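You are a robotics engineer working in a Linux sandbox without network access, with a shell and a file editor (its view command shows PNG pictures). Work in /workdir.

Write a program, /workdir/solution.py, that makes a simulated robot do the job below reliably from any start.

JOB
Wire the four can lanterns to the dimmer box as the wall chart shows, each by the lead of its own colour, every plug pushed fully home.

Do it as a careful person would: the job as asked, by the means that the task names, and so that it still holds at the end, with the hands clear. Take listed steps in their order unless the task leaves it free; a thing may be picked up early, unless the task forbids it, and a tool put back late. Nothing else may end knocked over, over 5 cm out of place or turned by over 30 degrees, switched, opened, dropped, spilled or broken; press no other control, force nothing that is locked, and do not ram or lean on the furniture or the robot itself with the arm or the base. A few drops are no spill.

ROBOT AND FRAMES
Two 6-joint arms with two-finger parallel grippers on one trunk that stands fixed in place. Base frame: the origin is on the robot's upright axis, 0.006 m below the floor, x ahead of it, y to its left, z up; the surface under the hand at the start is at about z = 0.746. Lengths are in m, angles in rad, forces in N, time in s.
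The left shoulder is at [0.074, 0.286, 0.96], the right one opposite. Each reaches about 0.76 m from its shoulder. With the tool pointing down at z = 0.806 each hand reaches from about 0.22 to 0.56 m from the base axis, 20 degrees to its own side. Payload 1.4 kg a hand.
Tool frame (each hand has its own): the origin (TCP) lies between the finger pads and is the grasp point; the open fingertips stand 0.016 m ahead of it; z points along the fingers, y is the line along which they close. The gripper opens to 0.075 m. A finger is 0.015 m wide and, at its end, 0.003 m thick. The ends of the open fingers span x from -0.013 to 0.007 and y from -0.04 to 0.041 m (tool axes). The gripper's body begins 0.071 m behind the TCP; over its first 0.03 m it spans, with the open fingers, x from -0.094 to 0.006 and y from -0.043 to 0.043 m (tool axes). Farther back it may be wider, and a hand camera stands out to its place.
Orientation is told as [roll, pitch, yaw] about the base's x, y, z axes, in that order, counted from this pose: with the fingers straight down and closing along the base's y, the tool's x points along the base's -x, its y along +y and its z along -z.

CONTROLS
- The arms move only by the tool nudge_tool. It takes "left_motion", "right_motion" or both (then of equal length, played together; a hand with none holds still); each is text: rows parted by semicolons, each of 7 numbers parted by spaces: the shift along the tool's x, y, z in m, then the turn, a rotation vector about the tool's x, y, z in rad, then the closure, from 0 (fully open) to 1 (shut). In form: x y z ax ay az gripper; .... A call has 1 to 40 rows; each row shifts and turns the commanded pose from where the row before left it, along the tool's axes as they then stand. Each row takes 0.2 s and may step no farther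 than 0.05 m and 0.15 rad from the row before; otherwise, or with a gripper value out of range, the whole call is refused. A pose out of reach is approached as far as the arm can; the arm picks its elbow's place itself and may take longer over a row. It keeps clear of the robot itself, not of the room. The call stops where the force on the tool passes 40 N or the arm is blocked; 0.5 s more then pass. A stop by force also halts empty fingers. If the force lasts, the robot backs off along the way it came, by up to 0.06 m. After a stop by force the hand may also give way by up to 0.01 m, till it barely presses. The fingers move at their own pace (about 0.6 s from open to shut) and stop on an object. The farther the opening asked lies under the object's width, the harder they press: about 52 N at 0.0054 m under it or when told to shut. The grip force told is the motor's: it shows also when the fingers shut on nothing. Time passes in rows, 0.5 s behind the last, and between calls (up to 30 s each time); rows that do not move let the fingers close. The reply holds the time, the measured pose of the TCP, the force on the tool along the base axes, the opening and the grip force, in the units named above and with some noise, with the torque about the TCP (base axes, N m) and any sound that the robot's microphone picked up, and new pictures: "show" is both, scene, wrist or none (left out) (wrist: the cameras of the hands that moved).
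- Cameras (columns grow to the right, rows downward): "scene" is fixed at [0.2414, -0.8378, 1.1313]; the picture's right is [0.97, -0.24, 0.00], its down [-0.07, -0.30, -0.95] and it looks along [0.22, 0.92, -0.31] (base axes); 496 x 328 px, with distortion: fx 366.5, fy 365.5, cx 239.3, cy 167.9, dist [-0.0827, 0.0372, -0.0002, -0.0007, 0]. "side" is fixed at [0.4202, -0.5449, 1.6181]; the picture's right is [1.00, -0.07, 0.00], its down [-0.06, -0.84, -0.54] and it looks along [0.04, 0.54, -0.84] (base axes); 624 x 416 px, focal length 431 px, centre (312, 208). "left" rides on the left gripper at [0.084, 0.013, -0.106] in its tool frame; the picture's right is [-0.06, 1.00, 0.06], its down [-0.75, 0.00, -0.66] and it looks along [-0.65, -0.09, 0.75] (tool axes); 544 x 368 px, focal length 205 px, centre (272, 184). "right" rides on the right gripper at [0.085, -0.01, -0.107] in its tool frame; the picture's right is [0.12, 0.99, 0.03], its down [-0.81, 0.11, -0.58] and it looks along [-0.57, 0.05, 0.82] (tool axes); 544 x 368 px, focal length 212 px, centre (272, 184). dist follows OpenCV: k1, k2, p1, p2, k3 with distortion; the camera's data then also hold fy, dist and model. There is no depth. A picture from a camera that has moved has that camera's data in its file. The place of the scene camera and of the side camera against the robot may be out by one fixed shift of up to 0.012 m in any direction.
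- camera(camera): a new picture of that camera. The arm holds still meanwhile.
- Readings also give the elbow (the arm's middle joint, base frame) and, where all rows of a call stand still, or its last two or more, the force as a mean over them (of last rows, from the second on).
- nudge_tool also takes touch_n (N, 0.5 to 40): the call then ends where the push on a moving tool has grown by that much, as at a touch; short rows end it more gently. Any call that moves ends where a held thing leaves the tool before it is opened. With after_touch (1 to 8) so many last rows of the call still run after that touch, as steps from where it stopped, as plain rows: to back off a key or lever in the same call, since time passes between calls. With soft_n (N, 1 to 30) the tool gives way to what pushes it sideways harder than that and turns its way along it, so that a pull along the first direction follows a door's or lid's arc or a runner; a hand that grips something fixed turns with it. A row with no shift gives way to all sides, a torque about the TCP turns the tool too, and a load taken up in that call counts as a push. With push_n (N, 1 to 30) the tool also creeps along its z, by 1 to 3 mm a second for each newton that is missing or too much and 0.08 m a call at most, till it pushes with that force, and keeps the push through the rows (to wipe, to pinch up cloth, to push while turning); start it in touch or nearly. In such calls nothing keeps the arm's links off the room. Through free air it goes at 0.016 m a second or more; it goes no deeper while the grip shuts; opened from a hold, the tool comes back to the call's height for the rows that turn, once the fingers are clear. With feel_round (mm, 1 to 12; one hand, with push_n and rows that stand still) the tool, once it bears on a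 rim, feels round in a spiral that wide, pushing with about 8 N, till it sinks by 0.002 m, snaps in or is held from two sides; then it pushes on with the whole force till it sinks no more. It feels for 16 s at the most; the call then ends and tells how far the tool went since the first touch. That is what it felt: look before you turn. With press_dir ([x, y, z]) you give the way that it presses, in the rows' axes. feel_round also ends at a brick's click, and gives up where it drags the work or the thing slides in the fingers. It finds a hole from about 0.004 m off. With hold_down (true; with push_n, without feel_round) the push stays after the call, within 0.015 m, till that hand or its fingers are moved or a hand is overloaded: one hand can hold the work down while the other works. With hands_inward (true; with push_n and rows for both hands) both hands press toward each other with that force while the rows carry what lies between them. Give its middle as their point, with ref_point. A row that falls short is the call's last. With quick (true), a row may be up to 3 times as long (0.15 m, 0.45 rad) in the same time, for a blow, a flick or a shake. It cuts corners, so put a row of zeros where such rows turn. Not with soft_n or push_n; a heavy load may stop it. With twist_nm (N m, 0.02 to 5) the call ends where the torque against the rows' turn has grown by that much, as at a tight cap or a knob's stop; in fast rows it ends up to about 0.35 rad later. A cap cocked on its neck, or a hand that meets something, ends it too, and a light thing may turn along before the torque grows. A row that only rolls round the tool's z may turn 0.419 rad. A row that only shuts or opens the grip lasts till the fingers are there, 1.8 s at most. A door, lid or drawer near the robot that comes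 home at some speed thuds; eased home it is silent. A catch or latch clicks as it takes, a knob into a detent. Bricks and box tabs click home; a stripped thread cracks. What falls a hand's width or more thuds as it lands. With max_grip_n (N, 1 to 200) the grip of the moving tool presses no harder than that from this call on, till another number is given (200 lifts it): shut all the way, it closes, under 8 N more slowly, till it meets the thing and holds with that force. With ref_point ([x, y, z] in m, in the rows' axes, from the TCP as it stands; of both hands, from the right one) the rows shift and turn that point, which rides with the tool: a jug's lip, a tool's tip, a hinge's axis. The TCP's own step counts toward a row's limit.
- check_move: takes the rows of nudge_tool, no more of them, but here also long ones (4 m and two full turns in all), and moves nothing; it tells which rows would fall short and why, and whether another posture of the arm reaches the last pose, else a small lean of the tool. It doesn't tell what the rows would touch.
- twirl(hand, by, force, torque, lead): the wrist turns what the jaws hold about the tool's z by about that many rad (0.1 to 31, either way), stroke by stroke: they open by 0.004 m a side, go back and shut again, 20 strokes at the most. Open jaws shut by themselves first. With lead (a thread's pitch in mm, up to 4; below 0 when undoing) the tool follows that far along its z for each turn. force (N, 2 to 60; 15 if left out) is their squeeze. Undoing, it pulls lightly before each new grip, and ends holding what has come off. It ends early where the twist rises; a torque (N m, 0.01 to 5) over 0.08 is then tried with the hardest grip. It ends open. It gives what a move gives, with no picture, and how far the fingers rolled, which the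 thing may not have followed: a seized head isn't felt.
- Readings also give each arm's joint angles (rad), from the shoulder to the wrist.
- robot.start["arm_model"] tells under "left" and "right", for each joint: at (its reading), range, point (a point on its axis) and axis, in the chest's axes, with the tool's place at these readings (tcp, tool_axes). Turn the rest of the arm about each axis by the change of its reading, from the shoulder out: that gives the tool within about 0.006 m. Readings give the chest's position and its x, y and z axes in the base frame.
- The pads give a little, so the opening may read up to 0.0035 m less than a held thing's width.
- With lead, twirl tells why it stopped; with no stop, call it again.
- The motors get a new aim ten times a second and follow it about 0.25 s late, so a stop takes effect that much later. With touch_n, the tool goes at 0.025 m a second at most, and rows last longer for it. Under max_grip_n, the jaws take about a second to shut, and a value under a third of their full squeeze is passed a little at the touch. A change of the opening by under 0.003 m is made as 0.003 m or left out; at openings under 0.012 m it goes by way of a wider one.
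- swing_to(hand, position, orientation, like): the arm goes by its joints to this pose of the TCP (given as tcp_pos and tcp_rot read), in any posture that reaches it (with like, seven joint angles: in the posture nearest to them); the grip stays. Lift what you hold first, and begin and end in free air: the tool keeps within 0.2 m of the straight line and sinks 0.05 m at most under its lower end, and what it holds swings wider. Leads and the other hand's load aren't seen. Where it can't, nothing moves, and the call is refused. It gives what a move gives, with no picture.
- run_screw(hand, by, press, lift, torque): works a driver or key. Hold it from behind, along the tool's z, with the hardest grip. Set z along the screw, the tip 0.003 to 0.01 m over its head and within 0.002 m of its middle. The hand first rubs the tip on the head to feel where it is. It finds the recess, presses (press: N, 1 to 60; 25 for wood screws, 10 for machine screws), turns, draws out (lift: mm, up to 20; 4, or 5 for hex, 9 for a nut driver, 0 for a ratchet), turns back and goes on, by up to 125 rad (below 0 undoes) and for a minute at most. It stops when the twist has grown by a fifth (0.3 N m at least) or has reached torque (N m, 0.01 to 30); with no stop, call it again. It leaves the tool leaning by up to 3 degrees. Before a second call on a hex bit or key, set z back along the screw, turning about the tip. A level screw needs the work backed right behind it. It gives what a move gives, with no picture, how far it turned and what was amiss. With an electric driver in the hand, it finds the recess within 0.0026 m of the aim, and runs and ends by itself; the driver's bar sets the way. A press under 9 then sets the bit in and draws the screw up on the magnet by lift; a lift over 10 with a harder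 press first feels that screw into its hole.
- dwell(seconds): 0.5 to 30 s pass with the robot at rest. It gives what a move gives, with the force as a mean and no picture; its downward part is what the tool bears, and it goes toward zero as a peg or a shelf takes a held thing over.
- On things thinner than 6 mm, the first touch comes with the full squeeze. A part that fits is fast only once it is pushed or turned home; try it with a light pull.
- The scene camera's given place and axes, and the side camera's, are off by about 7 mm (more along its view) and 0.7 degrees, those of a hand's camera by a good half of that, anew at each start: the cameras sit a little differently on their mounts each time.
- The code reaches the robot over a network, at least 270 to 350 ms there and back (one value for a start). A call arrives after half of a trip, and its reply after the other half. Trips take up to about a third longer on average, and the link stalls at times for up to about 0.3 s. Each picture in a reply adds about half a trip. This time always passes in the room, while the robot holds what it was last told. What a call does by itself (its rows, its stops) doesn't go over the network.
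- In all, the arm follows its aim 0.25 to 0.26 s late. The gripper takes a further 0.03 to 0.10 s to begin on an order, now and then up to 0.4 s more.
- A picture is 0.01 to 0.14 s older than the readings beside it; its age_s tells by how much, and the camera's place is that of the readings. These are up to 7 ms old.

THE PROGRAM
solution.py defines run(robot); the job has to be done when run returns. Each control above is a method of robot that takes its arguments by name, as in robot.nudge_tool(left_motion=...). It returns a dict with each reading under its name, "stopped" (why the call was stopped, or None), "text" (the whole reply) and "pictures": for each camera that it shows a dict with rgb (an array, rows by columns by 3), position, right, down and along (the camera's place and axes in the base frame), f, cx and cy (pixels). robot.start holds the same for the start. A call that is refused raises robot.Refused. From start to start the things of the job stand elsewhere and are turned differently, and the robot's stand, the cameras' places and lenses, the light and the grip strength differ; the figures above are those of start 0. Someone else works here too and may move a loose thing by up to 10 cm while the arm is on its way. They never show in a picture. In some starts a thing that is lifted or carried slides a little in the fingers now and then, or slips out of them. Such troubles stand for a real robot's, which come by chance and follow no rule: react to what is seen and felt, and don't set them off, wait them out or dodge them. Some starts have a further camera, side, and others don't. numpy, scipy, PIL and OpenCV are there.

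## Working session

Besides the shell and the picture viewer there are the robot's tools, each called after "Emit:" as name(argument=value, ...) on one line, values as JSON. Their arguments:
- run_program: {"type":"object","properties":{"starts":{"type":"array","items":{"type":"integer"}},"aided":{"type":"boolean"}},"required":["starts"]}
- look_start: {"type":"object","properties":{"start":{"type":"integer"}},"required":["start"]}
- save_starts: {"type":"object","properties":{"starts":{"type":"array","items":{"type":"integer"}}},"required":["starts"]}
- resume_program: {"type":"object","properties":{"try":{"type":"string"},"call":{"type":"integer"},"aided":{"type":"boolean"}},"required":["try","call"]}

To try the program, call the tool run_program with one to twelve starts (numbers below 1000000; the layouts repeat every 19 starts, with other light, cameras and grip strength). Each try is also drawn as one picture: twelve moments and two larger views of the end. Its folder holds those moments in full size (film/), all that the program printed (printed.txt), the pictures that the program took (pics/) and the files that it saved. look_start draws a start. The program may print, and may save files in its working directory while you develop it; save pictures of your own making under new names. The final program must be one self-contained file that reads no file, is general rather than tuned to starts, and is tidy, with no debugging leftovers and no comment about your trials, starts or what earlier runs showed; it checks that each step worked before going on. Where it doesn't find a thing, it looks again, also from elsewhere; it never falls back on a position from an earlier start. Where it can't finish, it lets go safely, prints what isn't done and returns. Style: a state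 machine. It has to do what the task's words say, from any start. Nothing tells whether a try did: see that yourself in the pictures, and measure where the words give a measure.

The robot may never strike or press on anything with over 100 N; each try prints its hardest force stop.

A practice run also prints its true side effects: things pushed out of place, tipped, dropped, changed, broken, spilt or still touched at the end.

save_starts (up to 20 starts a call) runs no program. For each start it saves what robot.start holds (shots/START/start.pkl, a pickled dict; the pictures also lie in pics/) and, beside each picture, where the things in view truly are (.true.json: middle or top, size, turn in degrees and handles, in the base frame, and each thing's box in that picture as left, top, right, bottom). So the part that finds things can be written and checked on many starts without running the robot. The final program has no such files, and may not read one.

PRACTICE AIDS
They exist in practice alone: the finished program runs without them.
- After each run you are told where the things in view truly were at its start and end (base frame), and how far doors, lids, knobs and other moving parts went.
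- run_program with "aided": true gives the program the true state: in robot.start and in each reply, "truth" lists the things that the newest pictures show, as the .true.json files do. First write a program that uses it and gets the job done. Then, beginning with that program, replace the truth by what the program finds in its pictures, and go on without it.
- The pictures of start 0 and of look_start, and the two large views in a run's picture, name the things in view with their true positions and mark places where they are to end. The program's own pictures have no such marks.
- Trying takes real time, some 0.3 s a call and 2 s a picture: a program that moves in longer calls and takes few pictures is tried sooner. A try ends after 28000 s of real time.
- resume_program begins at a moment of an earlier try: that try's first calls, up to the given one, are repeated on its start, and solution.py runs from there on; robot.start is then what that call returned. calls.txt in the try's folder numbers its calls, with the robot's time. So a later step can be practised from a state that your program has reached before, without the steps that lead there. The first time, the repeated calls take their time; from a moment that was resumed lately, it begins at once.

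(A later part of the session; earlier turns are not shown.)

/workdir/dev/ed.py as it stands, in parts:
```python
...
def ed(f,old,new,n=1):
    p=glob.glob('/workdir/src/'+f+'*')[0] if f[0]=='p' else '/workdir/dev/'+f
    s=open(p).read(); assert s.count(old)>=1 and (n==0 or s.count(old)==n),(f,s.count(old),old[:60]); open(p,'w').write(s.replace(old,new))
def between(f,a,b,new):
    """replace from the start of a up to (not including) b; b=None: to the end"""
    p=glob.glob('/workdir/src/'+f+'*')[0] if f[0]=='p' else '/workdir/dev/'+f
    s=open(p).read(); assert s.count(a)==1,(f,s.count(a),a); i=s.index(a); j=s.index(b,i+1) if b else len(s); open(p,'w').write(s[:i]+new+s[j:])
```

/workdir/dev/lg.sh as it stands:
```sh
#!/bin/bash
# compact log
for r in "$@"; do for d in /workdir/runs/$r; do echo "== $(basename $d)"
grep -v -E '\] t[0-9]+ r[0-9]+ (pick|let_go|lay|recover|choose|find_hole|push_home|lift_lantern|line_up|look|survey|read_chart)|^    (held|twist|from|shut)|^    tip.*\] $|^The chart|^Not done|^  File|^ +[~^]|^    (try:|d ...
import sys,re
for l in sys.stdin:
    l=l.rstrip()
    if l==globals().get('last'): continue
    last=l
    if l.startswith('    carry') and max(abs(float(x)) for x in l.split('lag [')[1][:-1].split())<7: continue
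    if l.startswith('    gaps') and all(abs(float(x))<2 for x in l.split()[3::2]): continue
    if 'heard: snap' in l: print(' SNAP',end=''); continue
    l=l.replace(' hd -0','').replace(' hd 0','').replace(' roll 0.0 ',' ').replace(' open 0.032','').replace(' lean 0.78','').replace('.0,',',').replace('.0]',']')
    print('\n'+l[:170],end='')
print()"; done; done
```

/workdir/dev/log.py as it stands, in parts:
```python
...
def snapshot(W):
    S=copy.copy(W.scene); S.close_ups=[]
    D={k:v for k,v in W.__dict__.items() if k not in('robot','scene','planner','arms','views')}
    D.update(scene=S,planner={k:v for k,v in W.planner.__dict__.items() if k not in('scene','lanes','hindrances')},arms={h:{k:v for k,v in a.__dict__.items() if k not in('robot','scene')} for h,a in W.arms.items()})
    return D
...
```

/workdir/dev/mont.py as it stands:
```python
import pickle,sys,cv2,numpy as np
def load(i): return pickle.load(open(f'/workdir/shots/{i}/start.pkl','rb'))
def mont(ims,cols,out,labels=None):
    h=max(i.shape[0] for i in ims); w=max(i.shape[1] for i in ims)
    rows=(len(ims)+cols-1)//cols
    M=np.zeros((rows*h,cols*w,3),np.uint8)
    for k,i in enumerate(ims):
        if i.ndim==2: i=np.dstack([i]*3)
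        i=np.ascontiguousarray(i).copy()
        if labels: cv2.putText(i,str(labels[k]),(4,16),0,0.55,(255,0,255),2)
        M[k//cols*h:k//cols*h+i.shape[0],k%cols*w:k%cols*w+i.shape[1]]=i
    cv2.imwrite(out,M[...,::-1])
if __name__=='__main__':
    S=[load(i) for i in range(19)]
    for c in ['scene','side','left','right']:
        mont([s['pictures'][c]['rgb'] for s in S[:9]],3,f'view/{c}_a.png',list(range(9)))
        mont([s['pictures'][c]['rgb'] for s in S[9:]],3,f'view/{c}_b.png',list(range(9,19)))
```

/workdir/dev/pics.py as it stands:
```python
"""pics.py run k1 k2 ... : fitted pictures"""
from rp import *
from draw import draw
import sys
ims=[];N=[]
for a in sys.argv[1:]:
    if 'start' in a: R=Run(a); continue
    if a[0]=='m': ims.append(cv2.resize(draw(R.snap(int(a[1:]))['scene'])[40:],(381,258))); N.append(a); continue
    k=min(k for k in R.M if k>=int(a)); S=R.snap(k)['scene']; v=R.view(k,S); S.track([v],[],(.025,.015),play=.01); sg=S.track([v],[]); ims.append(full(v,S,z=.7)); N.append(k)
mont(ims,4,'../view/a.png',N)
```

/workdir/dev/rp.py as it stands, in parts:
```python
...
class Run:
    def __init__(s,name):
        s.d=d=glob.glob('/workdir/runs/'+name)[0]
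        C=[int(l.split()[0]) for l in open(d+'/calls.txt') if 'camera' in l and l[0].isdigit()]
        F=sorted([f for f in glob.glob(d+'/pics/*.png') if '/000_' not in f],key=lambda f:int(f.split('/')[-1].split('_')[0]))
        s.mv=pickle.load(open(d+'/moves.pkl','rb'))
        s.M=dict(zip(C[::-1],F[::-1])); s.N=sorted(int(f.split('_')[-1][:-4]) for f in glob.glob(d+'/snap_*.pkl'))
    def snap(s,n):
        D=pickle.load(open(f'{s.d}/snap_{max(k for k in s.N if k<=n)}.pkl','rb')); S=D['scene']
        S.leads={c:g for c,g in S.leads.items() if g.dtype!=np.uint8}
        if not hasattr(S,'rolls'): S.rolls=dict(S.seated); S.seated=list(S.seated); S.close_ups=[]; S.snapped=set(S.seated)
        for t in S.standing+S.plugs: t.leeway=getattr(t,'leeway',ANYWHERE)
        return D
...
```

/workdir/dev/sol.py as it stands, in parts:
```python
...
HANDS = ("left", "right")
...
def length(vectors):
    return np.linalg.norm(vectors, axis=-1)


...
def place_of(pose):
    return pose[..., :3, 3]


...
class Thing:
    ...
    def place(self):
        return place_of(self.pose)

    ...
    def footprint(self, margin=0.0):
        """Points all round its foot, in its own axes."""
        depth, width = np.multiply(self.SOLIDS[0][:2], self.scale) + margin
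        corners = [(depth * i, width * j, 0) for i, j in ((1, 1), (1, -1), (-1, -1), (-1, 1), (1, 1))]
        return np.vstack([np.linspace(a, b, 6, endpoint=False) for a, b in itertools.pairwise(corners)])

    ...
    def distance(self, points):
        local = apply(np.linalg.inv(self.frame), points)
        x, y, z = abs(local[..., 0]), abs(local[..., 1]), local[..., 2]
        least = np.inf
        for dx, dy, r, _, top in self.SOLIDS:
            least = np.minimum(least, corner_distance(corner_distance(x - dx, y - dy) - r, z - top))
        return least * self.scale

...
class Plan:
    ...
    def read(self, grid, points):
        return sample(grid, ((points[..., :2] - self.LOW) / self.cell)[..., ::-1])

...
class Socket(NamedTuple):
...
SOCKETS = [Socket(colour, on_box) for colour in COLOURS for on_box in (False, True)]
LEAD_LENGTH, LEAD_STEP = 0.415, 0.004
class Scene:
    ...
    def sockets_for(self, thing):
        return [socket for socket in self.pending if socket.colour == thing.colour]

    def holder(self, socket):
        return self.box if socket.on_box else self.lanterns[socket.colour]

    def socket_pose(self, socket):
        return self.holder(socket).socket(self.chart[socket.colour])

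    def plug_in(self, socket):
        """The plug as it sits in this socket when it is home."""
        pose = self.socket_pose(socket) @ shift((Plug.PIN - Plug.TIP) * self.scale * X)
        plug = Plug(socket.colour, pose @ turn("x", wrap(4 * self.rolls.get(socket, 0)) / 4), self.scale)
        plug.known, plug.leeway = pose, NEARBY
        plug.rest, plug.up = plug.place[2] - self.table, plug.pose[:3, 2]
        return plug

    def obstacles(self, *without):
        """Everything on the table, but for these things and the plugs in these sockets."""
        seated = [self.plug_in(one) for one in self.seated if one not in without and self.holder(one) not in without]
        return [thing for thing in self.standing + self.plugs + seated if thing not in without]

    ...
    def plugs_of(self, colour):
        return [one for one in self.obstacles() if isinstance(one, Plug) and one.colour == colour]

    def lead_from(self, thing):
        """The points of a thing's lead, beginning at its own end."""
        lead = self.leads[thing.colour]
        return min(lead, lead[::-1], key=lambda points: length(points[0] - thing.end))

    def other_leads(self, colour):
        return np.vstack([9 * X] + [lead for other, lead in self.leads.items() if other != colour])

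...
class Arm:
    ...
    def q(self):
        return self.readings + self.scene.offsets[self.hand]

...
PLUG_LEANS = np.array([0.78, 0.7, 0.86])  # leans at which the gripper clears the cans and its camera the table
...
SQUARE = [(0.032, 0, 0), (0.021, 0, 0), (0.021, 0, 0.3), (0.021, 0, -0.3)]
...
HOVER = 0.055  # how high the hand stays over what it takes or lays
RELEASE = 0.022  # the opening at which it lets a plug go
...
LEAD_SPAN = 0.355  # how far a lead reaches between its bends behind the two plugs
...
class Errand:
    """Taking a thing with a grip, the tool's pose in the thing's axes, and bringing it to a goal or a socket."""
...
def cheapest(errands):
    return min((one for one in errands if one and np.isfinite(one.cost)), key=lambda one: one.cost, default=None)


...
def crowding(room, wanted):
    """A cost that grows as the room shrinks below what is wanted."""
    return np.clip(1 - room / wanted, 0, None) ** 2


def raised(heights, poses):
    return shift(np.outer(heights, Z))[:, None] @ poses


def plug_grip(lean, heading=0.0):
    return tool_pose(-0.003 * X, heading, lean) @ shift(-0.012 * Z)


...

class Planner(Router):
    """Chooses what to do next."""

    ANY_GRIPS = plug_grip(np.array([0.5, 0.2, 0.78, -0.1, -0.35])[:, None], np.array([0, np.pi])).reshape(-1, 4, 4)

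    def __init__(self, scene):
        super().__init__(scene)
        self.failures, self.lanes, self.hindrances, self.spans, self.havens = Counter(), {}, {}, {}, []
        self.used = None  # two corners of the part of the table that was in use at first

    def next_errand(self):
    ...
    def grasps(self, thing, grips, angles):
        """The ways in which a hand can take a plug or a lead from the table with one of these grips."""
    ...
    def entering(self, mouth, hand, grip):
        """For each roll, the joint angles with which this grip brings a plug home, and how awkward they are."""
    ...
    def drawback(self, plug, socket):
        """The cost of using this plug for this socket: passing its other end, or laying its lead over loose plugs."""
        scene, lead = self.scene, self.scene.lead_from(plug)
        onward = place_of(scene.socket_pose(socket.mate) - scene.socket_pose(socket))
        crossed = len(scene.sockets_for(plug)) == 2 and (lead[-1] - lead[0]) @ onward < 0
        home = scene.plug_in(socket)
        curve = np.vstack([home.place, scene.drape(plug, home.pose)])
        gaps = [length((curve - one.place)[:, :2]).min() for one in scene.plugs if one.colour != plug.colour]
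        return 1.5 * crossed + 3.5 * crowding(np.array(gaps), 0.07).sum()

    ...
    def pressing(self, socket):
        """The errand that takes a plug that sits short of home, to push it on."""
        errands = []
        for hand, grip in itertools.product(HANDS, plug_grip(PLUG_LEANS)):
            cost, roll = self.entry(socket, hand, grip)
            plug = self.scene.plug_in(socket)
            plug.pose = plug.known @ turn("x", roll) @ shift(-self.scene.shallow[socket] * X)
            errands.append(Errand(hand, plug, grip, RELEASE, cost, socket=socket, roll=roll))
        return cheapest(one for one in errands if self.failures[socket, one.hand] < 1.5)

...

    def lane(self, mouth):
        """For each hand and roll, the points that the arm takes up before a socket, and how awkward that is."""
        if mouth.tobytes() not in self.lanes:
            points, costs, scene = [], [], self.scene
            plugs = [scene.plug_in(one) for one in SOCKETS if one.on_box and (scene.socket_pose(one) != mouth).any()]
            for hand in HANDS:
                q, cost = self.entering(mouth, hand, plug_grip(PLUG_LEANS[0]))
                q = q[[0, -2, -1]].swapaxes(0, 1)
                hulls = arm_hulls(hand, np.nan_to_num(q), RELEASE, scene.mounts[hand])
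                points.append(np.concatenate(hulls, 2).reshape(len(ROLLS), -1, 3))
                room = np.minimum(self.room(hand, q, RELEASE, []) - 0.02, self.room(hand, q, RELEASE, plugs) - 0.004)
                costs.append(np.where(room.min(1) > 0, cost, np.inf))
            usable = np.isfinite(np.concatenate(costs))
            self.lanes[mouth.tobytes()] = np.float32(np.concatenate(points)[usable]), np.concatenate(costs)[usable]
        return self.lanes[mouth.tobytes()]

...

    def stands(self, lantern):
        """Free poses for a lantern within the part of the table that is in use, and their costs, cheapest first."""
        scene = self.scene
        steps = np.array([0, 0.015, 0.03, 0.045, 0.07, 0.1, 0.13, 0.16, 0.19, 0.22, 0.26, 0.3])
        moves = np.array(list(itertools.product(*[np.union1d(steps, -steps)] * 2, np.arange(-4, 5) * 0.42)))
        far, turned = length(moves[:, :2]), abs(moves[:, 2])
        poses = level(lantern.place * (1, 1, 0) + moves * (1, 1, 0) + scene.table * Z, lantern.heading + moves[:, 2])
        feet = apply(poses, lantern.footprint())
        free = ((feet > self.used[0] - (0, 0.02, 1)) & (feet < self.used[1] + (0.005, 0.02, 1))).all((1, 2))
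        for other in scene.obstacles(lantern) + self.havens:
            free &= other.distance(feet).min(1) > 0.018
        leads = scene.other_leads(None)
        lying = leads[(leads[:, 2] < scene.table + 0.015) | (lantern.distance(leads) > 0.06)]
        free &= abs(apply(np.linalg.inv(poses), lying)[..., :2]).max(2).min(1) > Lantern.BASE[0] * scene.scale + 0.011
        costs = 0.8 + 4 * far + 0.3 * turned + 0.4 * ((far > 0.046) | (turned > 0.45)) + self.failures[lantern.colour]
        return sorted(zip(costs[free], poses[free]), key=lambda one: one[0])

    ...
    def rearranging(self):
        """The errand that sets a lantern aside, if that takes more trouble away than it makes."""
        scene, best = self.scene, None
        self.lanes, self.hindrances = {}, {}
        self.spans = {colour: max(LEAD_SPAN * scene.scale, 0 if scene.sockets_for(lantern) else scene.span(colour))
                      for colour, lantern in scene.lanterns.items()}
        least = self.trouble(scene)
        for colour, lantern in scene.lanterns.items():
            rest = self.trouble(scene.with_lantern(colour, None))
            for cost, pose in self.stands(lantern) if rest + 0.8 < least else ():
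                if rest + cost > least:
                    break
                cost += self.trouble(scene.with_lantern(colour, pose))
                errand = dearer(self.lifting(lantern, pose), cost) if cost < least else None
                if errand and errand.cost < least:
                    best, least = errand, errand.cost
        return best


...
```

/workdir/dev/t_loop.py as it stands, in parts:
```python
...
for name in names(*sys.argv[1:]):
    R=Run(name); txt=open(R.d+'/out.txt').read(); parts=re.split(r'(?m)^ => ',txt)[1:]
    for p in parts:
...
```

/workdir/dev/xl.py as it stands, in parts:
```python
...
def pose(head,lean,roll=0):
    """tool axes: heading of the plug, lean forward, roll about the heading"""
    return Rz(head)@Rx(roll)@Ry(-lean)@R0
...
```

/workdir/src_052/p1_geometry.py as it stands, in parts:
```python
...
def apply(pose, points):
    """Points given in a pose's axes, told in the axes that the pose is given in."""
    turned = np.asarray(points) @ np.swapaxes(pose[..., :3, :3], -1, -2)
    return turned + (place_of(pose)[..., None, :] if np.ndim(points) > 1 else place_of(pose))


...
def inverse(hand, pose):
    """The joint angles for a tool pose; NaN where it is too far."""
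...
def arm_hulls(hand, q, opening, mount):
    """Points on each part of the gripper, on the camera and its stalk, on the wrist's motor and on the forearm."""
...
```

View /workdir/view/a.png

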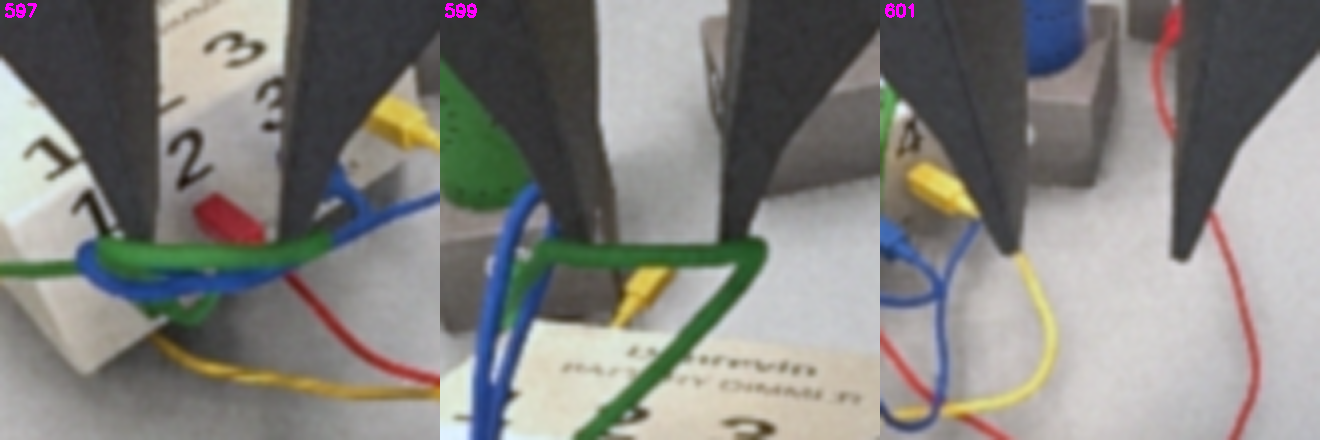

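```bash
cd /workdir && bash dev/lg.sh 052_start582 052_start574 052_start577 | grep -v '^    gaps.*[^f]$' | cut -c1-170 | awk '!s[$0]++' | head -100; cat dev/draw.py dev/t_plan.py
```

```text
== 052_start582

 => 58 left yellow lantern [501  82] 9 -> ([501, 37], 9) cost 7.12 lean 0.80 hd -90 open 0.075
 => 84 right green plug [243 105] 74 -> gB cost 1.11
 => 141 right green plug [ 470 -110] 37 -> gB cost 0.30 lean 0.86 open 0.022
[141] t420 r780 regrip SNAP
 => 165 right green plug [ 221 -340] -87 -> gL cost 0.51 lean 0.70 SNAP
 => 209 right green lantern [ 506 -273] 10 -> ([636, -13], 58) cost 2.90 lean 1.00 hd -45 open 0.075
    update 6 ['green [-13.5  10.6] 4'] False
    update 12 ['green [-3.1 -9.7] 1'] True
 => 249 right yellow plug [ 452 -226] -75 -> yB cost -0.07 SNAP
 => 293 right red plug [ 332 -383] -49 -> rB cost 1.23 SNAP
    plugs 6 rybb of rygbb
    update 12 ['green [-2.4 -7.3] -8'] False
 => 348 left red plug [304  43] 63 -> rL cost 1.66 lean 0.70 open 0.034 skew [ 0.   0.  -0.2]
LINE_UP: the green lantern has been moved
 => 409 right yellow plug [425 129] 78 -> yL cost 1.41 open 0.021 skew [-0.3  0.   0. ] SNAP
 => 450 left red plug [508 240] 51 -> rL cost 1.69
    update 12 ['green [-1.3 -4.9] -5'] True
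 => 502 left blue plug [371 290] 57 -> ([360, 240], 92) cost 2.07 lean 0.50
    update 6 ['green [3.1 5.2] 0'] True
 => 529 right blue plug [359 244] 52 -> bB cost 0.96 lean 0.86 SNAP
 => 574 right blue piece [390 -48] -0 -> ([320, -100], 3) cost 2.22 lean 0.20
 => 601 right blue plug [376 -80] 43 -> bL cost 1.95 SNAP
 => 643 left red plug [516 218] 47 -> rL cost 0.76
 => 695 left red plug [518 219] 49 -> rL cost 0.91
    update 12 ['green [-1.2 -5.6] -7'] False
 => 747 left red plug [515 237] 51 -> rL cost 1.07
    update 6 ['green [1.8 6. ] 3'] True
 => 799 left red plug [517 219] 48 -> rL cost 1.21
    update 6 ['green [2.4 6.7] 3'] True
    update 12 ['green [-2.6 -6.8] -6'] True
 => 851 left red plug [517 218] 46 -> rL cost 1.36
    update 6 ['green [3.4 7.6] 0'] True
    update 12 ['green [-4.3 -6.1] 0'] True
 => 903 left red plug [516 218] 48 -> rL cost 1.51
    update 6 ['green [2.6 6.3] 2'] True
 => 955 left red plug [518 219] 47 -> rL cost 1.66
    update 6 ['green [2.7 5.8] 2'] True
    update 12 ['green [-3.4 -4.7] 1'] True
[1007] t2753 r3852 finish
== 052_start574
 => 58 right yellow lantern [689 -67] -6 -> ([644, 33], -6) cost 1.79 lean 1.00 hd 30 open 0.075
    carry [66] lag [0.2 7.1 6.3]
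 => 84 right dimmer box [ 533 -102] -9 -> ([597, -112], -9) cost -0.88 lean 0.88 open 0.075
[84] t235 r407 shove_box
    update 6 ['box [23.1 -4.7] 1'] False
 => 121 right dimmer box [ 558 -106] -8 -> ([608, -114], -8) cost -0.88 lean 0.88 open 0.075
[121] t357 r554 shove_box
    update 6 ['box [18.6 -3.3] -0'] False
 => 161 right dimmer box [ 577 -109] -8 -> ([627, -117], -8) cost -0.88 lean 0.88 open 0.075
[161] t484 r764 shove_box
    update 6 ['box [21.3 -3.3] -0'] False
 => 201 right yellow plug [537  27] 91 -> yL cost 0.97 roll 0.25 open 0.034 skew [ 0.   0.  -0.4] SNAP
    update 6 ['yellow [10.5 -1.1] 1'] True
 => 242 right yellow plug [ 478 -347] -107 -> yB cost 0.46 open 0.034 skew [0.  0.  0.2] SNAP
 => 283 right green plug [339 207] 66 -> gB cost 1.13 SNAP
 => 324 right green plug [ 409 -225] -87 -> gL cost 0.57 open 0.034 skew [0.  0.  0.2] SNAP
 => 368 right blue plug [448 192] 98 -> bB cost 1.27 lean 0.86 SNAP
 => 410 left red plug [507 137] 85 -> rL cost 1.08 open 0.034 skew [ 0.   0.  -0.2] SNAP
 => 456 left red plug [ 376 -198] -121 -> rB cost 0.47 lean 0.86 open 0.034 skew [0.  0.  0.2] SNAP
[553] t1589 r2457 finish
== 052_start577
 => 58 left red lantern [579 242] 72 -> ([549, 272], 48) cost 5.90 lean 0.80 hd -105 open 0.075
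 => 84 right yellow plug [429 151] 84 -> yL cost 1.27 lean 0.86 roll 0.25 SNAP
 => 126 right blue plug [380 182] 31 -> bB cost 1.48 SNAP
 => 165 left yellow plug [ 387 -237] -90 -> yB cost 1.70 open 0.021 SNAP
 => 206 right blue plug [ 350 -214] -72 -> bL cost 0.68 lean 0.70 open 0.034 skew [0.  0.  0.2] SNAP
 => 250 right green lantern [ 635 -129] -14 -> ([605, -349], -14) cost 4.68 lean 0.80 hd 30 open 0.075
 => 276 right red plug [341  34] 101 -> rB cost 2.42 open 0.021 SNAP
 => 319 left green plug [311 330] 57 -> gB cost 1.41 SNAP
 => 359 right green plug [ 271 -108] -81 -> ([340, -320], -66) cost 1.90 lean 0.20 hd 180
 => 388 right green plug [ 343 -321] -74 -> gL cost 0.83 roll 0.5 SNAP
 => 429 right red plug [ 408 -401] -91 -> ([420, 220], 27) cost 4.66
 => 462 left red plug [416 200] 56 -> rL cost 0.22
PICK: the red plug sits too awry in the hand
 => 503 left red plug [419 197] 56 -> rL cost 1.71
 => 544 left red plug [420 196] 55 -> rL cost 2.21
 => 585 left red plug [421 195] 55 -> rL cost 3.70
 => 626 left red plug [423 193] 54 -> rL cost 5.20
 => 667 left red plug [425 192] 53 -> rL cost 6.70
 => 708 right red plug [425 191] 53 -> ([440, 220], 67) cost 7.93
 => 734 left red plug [444 194] 52 -> rL cost 8.19
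    tip [751] [ 6.9 -0.6 -8. ] MISS
    tip [763] [ 5.7 -1.6 -6.5] MISS
    tip [776] [  7.9   4.1 -12.4] MISS
BACK_OFF: the red plug does not find its socket
 => 816 left red plug [435 217] 64 -> rL cost 9.67
    update 6 ['red [19.5 14.2] -12'] False
[922] t2585 r3681 finish
from sol import *
import pickle
from mont import mont
COL=dict(red=(220,30,30),yellow=(220,190,0),green=(0,150,0),blue=(30,60,230),box=(90,90,90))
CH=dict(red=2,yellow=4,green=1,blue=3)
def scene(k):
    S=pickle.load(open(f'/workdir/dev/scene_{k}.pkl','rb')); return S
def draw(S,z=0.5,extra=()):
    im=np.full((680,1240,3),255,np.uint8)
    px=lambda p:tuple(np.round((np.array(p[:2])-Plan.LOW)/0.001).astype(int)[::-1].tolist())
    for x in np.arange(0.1,0.8,0.1): cv2.line(im,px((x,-.6)),px((x,.6)),(220,220,220))
    for y in np.arange(-0.5,0.51,0.1): cv2.line(im,px((0,y)),px((1,y)),(220,220,220) if abs(y)>.01 else (120,120,120))
    for t in S.standing:
        dx,dy=t.SOLIDS[0][:2]
        cv2.polylines(im,[np.array([px(apply(t.frame,(dx*i,dy*j,0))) for i,j in[(1,1),(1,-1),(-1,-1),(-1,1)]])],True,COL[t.colour],3,cv2.LINE_AA)
        for c in (CH if t is S.box else [t.colour]):
            s=t.socket(CH[c]); cv2.line(im,px(place_of(s)),px(apply(s,-0.012*X)),COL[c],6,cv2.LINE_AA)
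    for c,g in S.leads.items():
        for p in g: cv2.circle(im,px(p),2+int(max(0,p[2]-S.table)/.015),COL[c],-1,cv2.LINE_AA)
    for p in S.plugs: cv2.line(im,px(apply(p.frame,-0.01*X)),px(apply(p.frame,0.008*X)),COL[p.colour],12); cv2.arrowedLine(im,px(apply(p.frame,-0.02*X)),px(apply(p.frame,0.03*X)),(0,0,0),2,cv2.LINE_AA,tipLength=.3)
    for pts,c in extra:
        for p in pts: cv2.circle(im,px(p),2,c,-1)
    return cv2.resize(im[::-1,::-1][:,70:-70],None,fx=z,fy=z,interpolation=cv2.INTER_AREA)
if __name__=='__main__':
    mont([draw(scene(k)) for k in range(9)],3,'/workdir/view/a.png',list(range(9)))
    mont([draw(scene(k)) for k in range(9,19)],3,'/workdir/view/b.png',list(range(9,19)))
import os; os.environ['OMP_NUM_THREADS']='1'; os.environ['OPENBLAS_NUM_THREADS']='1'
from draw import *
import time,sys,traceback
sk=lambda s:s.colour[0]+'LB'[s.on_box]
def one(k):
    S=scene(k); S.chart=CH; P=Planner(S); o=f'{k:2d} '; T=[]; ims=[]
    try:
      for n in range(16):
        if not S.pending: break
        t=time.time(); e=P.next_errand(); T.append(time.time()-t)
        if not e: o+=' STUCK '+' '.join(map(sk,S.pending)); break
        th=e.thing
        if isinstance(th,(Lantern,Box)):
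            o+=f'[{th.colour[:3]} {e.hand[0]} {length(place_of(e.goal)-th.place)*100:.0f}cm {np.degrees(wrap(heading_of(e.goal)-th.heading)):.0f}] '
            ims.append(draw(S,extra=[(apply(e.goal,th.footprint()),COL[th.colour])]))
            th.pose=e.goal@shift(-.022*X*isinstance(th,Box))
        elif e.socket:
            o+=f'{sk(e.socket)}{e.hand[0]}{e.cost:.1f}'+'s'*int(abs(rotation_of(e.skew)[2])>.01)+'t'*int(abs(rotation_of(e.skew)[0])>.01)+' '
            for ot in S.plugs:
                if ot is not th and ot.colour==th.colour:
                    a=S.plug_in(e.socket).end; d=ot.place-a
                    if length(d)>.38: ot.pose=level((*(a+unit(d)*.38)[:2],ot.place[2]),np.arctan2(d[1],d[0]))
                    S.leads[th.colour]=np.linspace(th.end,ot.end,100); S.leads[th.colour][-9:]=apply(ot.pose,np.outer(np.linspace(-.055,-.023,9),X))
            S.rolls[e.socket]=e.roll; S.seated.append(e.socket); S.leads[th.colour]=S.drape(th,S.plug_in(e.socket).pose); S.plugs.remove(th)
        else:
            if isinstance(th,Piece):
                pl=min((p for p in S.plugs if p.colour==th.colour),key=lambda p:length(p.end-th.end)); g=e.goal@shift(length(pl.place-th.place)*X)
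                o+=f'<drag {th.colour[0]}{e.hand[0]}{e.cost:.1f}> '
            else: pl,g=th,e.goal; o+=f'({th.colour[0]}{e.hand[0]}{e.cost:.1f} {length(place_of(g)-th.place)*100:.0f}cm) '
            ims.append(draw(S,extra=[(np.linspace(th.place,place_of(e.goal),20),(0,0,0)),(apply(g,np.outer(np.linspace(-.02,.02,20),X)),(255,0,255))]))
            S.leads[pl.colour]=S.drape(pl,g); pl.pose=g
    except Exception: o+=traceback.format_exc()
    return o+f' t {max(T):.0f}/{sum(T):.0f}',ims,k
from multiprocessing import Pool
I=[];N=[]
for o,ims,k in Pool(2).imap(one,[int(a) for a in sys.argv[1:]] or range(19)): print(o,flush=True); I+=ims; N+=[k]*len(ims)
pickle.dump((I,N),open('/tmp/ims.pkl','wb'))
if I: mont([i[20:300] for i in I[:12]],3,'../view/a.png',N[:12])
```

```bash
cd /workdir/dev && python3 pics.py 052_start582 m58 m209 m249 m574 052_start574 m58 m201 m368 m553 052_start577 m58 m250 m276 m462
```

```text
(no output)
```

View /workdir/view/a.png

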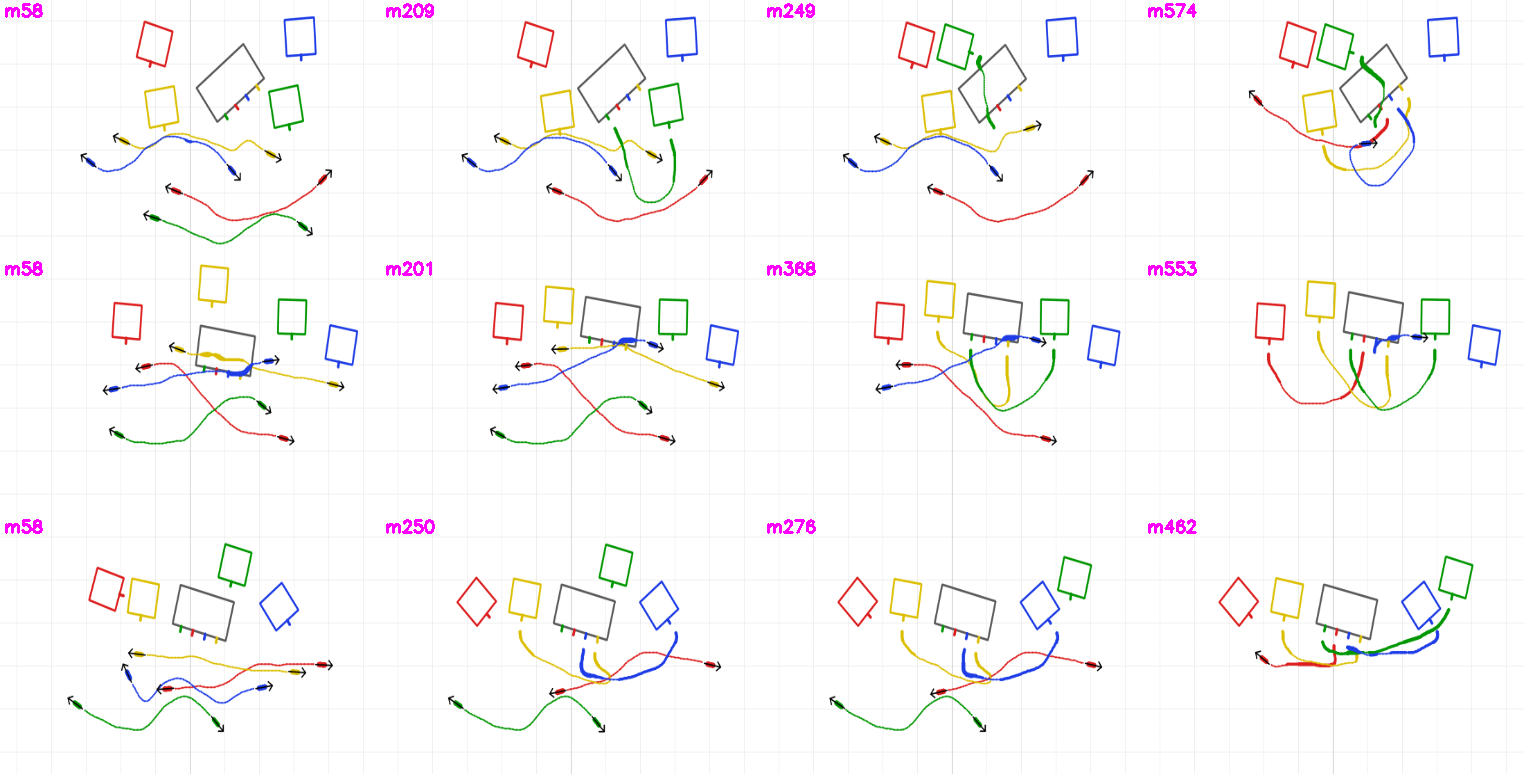

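```bash
cd /workdir/dev && cat > t_stat.py <<'P'
"""statistics of errands: crossed plugs, drags, short traces"""
from rp import *
import re,sys
lens=[]
for d in sorted(glob.glob('/workdir/runs/'+sys.argv[1])):
    R=Run(d.split('/')[-1]); txt=open(d+'/out.txt').read()
    parts=re.split(r'\n(?= => )',txt)[1:]; o=[]
    for i,p in enumerate(parts):
        w=p.split('\n')[0].split(); n=int(w[1]); S=R.snap(n)['scene']; c=w[3]
        bad=re.findall(r'^([A-Z_]+): (.*)',p,re.M)
        for k,l in S.leads.items():
            if len(S.plugs_of(k))==2: lens.append((len(l)*LEAD_STEP,d.split('/')[-1],n,k,sum(s.colour==k for s in S.pending)))
        m=re.search(r'\[ *(-?\d+) +(-?\d+)\] -?\d+ -> ([rygb])([LB])',p.split('\n')[0])
        if m and len([s for s in S.pending if s.colour==c])==2:
            pl=min(S.plugs,key=lambda q:length(q.place[:2]*1000-(int(m[1]),int(m[2])))); s=Socket(c,m[4]=='B'); lead=S.lead_from(pl)
            if (lead[-1]-lead[0])@place_of(S.socket_pose(s.mate)-S.socket_pose(s))<0:
                later=[q for q in parts[i+1:] if q.split()[3]==c]
                o.append(f'CROSS {n} {c} later {len(later)} bad {sum(len(re.findall(r"^[A-Z_]+: ",q,re.M)) for q in later)}')
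        if w[4]=='piece': o.append(f'drag {n} {c[0]} seated {len(S.seated)} cost {w[w.index("cost")+1]} {[b[0] for b in bad] or ""}')
    if o: print(d[-12:],'; '.join(o))
L=np.array([l[0] for l in lens]); print(len(L),np.histogram(L,np.arange(0,.5,.04))[0])
pickle.dump(lens,open('/tmp/lens.pkl','wb'))
P
python3 t_stat.py '05[12]_*'
```

```text
051_start383 drag 489 b seated 6 cost 2.73 ['LAY']; drag 593 g seated 7 cost 4.73 
051_start386 drag 661 y seated 7 cost 2.58 ['LAY']; drag 705 y seated 7 cost 2.86 ['LAY']
051_start394 CROSS 181 red later 1 bad 0
051_start396 drag 407 y seated 7 cost 3.39 
051_start398 drag 488 y seated 7 cost 3.81 
052_start577 CROSS 276 red later 10 bad 7
052_start582 drag 574 b seated 6 cost 2.22 
052_start588 drag 581 y seated 7 cost 5.63 ['LAY']; drag 649 y seated 7 cost 4.25 ['PICK']
1231 [  0   7   9   6  31  45  14  24  25  84 980   6]
```

```bash
cd /workdir/dev && cat > t_handy.py <<'P'
from rp import *
import re,sys
for name in sys.argv[1:]:
    R=Run(name); txt=open(R.d+'/out.txt').read(); o=[]
    for p in re.split(r'\n(?= => )',txt)[1:13]:
        w=p.split('\n')[0].split(); n=int(w[1]); S=R.snap(n)['scene']; P=Planner(S)
        hard=[q.colour[0]+'%d'%len(S.sockets_for(q)) for q in S.plugs if not any(g.cost<.9 for g in P.grasps(q,P.ANY_GRIPS,SQUARE))]
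        m=re.search(r'-> ([rygb][LB])',p.split('\n')[0])
        o.append(f"{'['+','.join(hard)+']' if hard else ''}{'?'*(len(S.pending)-len(S.plugs))} {m[1] if m else w[3][0]+':'+w[4]}")
    print(name,' '.join(o))
P
python3 t_handy.py 051_start383 051_start386 051_start396 051_start398 052_start582 052_start588 052_start574 051_start384 051_start380 051_start385
```

```text
051_start383 [r2] gB [r2] bB [r2,b1] yL [r2,b1] yB [r2] r:plug [g1] rB  r:plug  rL  b:plug  bL ?? b:piece ? bL
051_start386  g:lantern  r:lantern  bB [r2] rL  gB [r1] gL  yL [y2] yL [y1] r:plug [y1] rB [y1] bL [y1] y:piece
051_start396  g:lantern  bL  gL  yB  b:plug  bB  gB  rB  rL [y1] y:piece  yL
051_start398  g:lantern [y2] r:lantern [y2] d:box [y2] rB [y2] gL [y2] gB [y2] rL [y2] bL [y2] gB [y2] yB [y1] bB [y1] y:piece
052_start582  y:lantern  gB [b2] gB  gL  g:lantern  yB  rB  rL  yL  rL  b:plug  bB
052_start588  g:lantern [y2] r:lantern [y2] d:box [y2] rB [y2] gL [y2] rL [y2] gL [y2] bL [y2] yB [y1] bB [y1] g:plug [y1] gB
052_start574  y:lantern  d:box  d:box  d:box  yL  yB  gB  gL  bB [b1] rL [b1] rB
051_start384  y:lantern  d:box  d:box [b2] d:box [b2] gB  gL  yB  bB  rL  rB  y:plug  y:plug
051_start380  gB  rL  b:plug  y:lantern [b2] rB [b2] bL  bB  gL  yB  yL  yL
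051_start385  r:lantern  g:lantern  y:lantern  y:lantern  d:box  yL  gB  rB  yB  bL [b1] bB  gL
```

```bash
cd /workdir/dev && python3 - <<'P'
from ed import *
# ---- planner
ed('p6','''class Planner(Router):
    """Chooses what to do next."""
''','''class Lane:
    """The room that the arms need at a place. Each hand has its ways of working there: joint angles, and a cost."""

    def __init__(self, place, mounts, ways):
        hulls = [arm_hulls(hand, np.nan_to_num(q), RELEASE, mounts[hand]) for hand, (q, _) in ways.items()]
        costs = np.concatenate([cost for _, cost in ways.values()])
        points = np.concatenate([np.concatenate(some, 2) for some in hulls]).reshape(len(costs), -1, 3)
        self.points, self.costs = np.float32(points[np.isfinite(costs)]), costs[np.isfinite(costs)]
        self.place, self.hindrances = place, {}

    def blockage(self, things):
        """The least cost of working there among these things."""
        costs = self.costs
        for thing in things:
            key = thing.pose.tobytes()
            if key not in self.hindrances:
                room = thing.distance(self.points).min(1) if length(thing.place - self.place) < 0.3 else 1.0
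                self.hindrances[key] = np.where(room > 0.006, 2 * crowding(room, 0.02), 4.5 - 10 * room)
            costs = costs + self.hindrances[key]
        return costs.min(initial=8)


class Planner(Router):
    """Chooses what to do next."""
''')
ed('p6','''        self.failures, self.lanes, self.hindrances, self.spans, self.havens = Counter(), {}, {}, {}, []
''','''        self.failures, self.regrips, self.lanes, self.spans, self.havens = Counter(), Counter(), {}, {}, []
        self.balks = Counter()  # how often a lead's last plug has been taken for its socket as its lantern stands
''')
between('p6','    def lane(self, mouth):','    def stands(self, lantern):','''    def lane_before(self, mouth):
        if mouth.tobytes() not in self.lanes:
            scene, ways = self.scene, {}
            plugs = [scene.plug_in(one) for one in SOCKETS if one.on_box and (scene.socket_pose(one) != mouth).any()]
            for hand in HANDS:
                q, cost = self.entering(mouth, hand, plug_grip(PLUG_LEANS[0]))
                q = q[[0, -2, -1]].swapaxes(0, 1)
                room = np.minimum(self.room(hand, q, RELEASE, []) - 0.02, self.room(hand, q, RELEASE, plugs) - 0.004)
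                ways[hand] = q, np.where(room.min(1) > 0, cost, np.inf)
            self.lanes[mouth.tobytes()] = Lane(place_of(mouth), scene.mounts, ways)
        return self.lanes[mouth.tobytes()]

    def lane_over(self, plug):
        if plug not in self.lanes:
            ways = {}
            for hand in HANDS:
                q = inverse(hand, raised((0, HOVER), plug.pose @ self.ANY_GRIPS)).swapaxes(0, 1)
                ways[hand] = q, np.where(self.room(hand, q, RELEASE, [self.scene.box]).min(1) > 0.002, 0, np.inf)
            self.lanes[plug] = Lane(plug.place, self.scene.mounts, ways)
        return self.lanes[plug]

    def trouble(self, scene):
        """How badly the things stand: sockets and plugs that no hand gets at, leads short or pinned, the box hemmed in."""
        things, leads = {*scene.standing, *self.havens}, scene.other_leads(None)
        blocked = sum(self.lane_before(scene.socket_pose(socket))
                      .blockage(one for one in things if one.colour != scene.holder(socket).colour)
                      for socket in scene.pending if socket.on_box or socket.colour in scene.lanterns)
        penned = sum(0.5 * self.lane_over(plug).blockage(scene.lanterns.values()) / len(scene.sockets_for(plug)) ** 1.5
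                     for plug in scene.plugs)
        short = sum(60 * max(0, scene.span(colour) - self.spans[colour]) for colour in scene.lanterns)
        pinning = sum(one.distance(leads).min() < -0.005 for one in scene.lanterns.values())
        behind = sum(haven.distance(apply(one.pose, one.footprint())).min() < 0.003
                     for haven in self.havens for one in scene.lanterns.values())
        return blocked + penned + short + 3 * pinning + 4 * behind

    def longest_span(self, lantern):
        """How far a lantern's lead may have to reach: less than now if its last plug has not gone home."""
        span = self.scene.span(lantern.colour)
        if self.balks[lantern.colour] > 1:
            return span - 0.04
        return max(LEAD_SPAN * self.scene.scale, 0 if self.scene.sockets_for(lantern) else span)

''')
ed('p6','''        for other in scene.obstacles(lantern) + self.havens:
            free &= other.distance(feet).min(1) > 0.018
''','''        way_out = apply(poses, np.outer((-0.07, -0.1, -0.1, -0.1), X)) - np.outer((0, 0, 0.04, 0.08), X)
        for other in scene.obstacles(lantern) + self.havens:
            free &= other.distance(feet).min(1) > 0.018
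            free &= isinstance(other, Plug) or other.distance(way_out).min(1) > 0.005
''')
ed('p6','''        self.lanes, self.hindrances = {}, {}
        self.spans = {colour: max(LEAD_SPAN * scene.scale, 0 if scene.sockets_for(lantern) else scene.span(colour))
                      for colour, lantern in scene.lanterns.items()}
''','''        self.lanes, self.spans = {}, {colour: self.longest_span(one) for colour, one in scene.lanterns.items()}
''')
ed('p6','return 1.5 * crossed + 3.5','return 3.5 * crossed + 3.5')
ed('p6','''            errands.append(Errand(hand, plug, grip, RELEASE, cost, socket=socket, roll=roll))
        return cheapest(one for one in errands if self.failures[socket, one.hand] < 1.5)''','''            errands.append(Errand(hand, plug, grip, RELEASE, cost, socket=socket, roll=roll))
        return cheapest(one for one in errands if self.regrips[socket, one.hand] < 3)''')
ed('log.py',"'lanes','hindrances'","'lanes',")
P
grep -n "def widen" -A6 ../src/p2_vision.py; grep -n "def sample" -A10 ../src/p2_vision.py; grep -n "^def " ../src/p1_geometry.py | tr '\n' ' '
```

```text
39:def widen(mask, by):
40-    shape = cv2.getStructuringElement(cv2.MORPH_ELLIPSE, (2 * by + 1, 2 * by + 1))
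41-    return cv2.dilate(mask.astype(np.uint8), shape) > 0
42-
43-
44-@dataclass
45-class Mark:
32:def sample(image, pixels):
33-    """The image between its pixels; zero outside it."""
34-    grid = np.nan_to_num(pixels, nan=-9).astype(np.float32).reshape(-1, *pixels.shape[-2:])
35-    values = cv2.remap(image.astype(np.float32, copy=False), grid, None, cv2.INTER_LINEAR)
36-    return values.reshape(pixels.shape[:-1] + image.shape[2:])
37-
38-
39-def widen(mask, by):
40-    shape = cv2.getStructuringElement(cv2.MORPH_ELLIPSE, (2 * by + 1, 2 * by + 1))
41-    return cv2.dilate(mask.astype(np.uint8), shape) > 0
42-
10:def length(vectors): 14:def unit(vectors): 18:def wrap(angle): 22:def shift(by): 28:def turn(axis, angle): 37:def spin(vector, about=(0, 0, 0)): 44:def rotation_of(pose): 48:def place_of(pose): 52:def heading_of(pose): 56:def lean_of(pose): 61:def apart(pose, other, far, turned): 67:def level(place, heading): 71:def apply(pose, points): 77:def tool_pose(place, heading, lean, roll=0.0): 82:def chain(hand, q): 96:def forward(hand, q): 100:def inverse(hand, pose): 120:def slack_of(q): 126:def jacobian(hand, q, point): 132:def gripper_hulls(opening): 148:def arm_hulls(hand, q, opening, mount): 
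```

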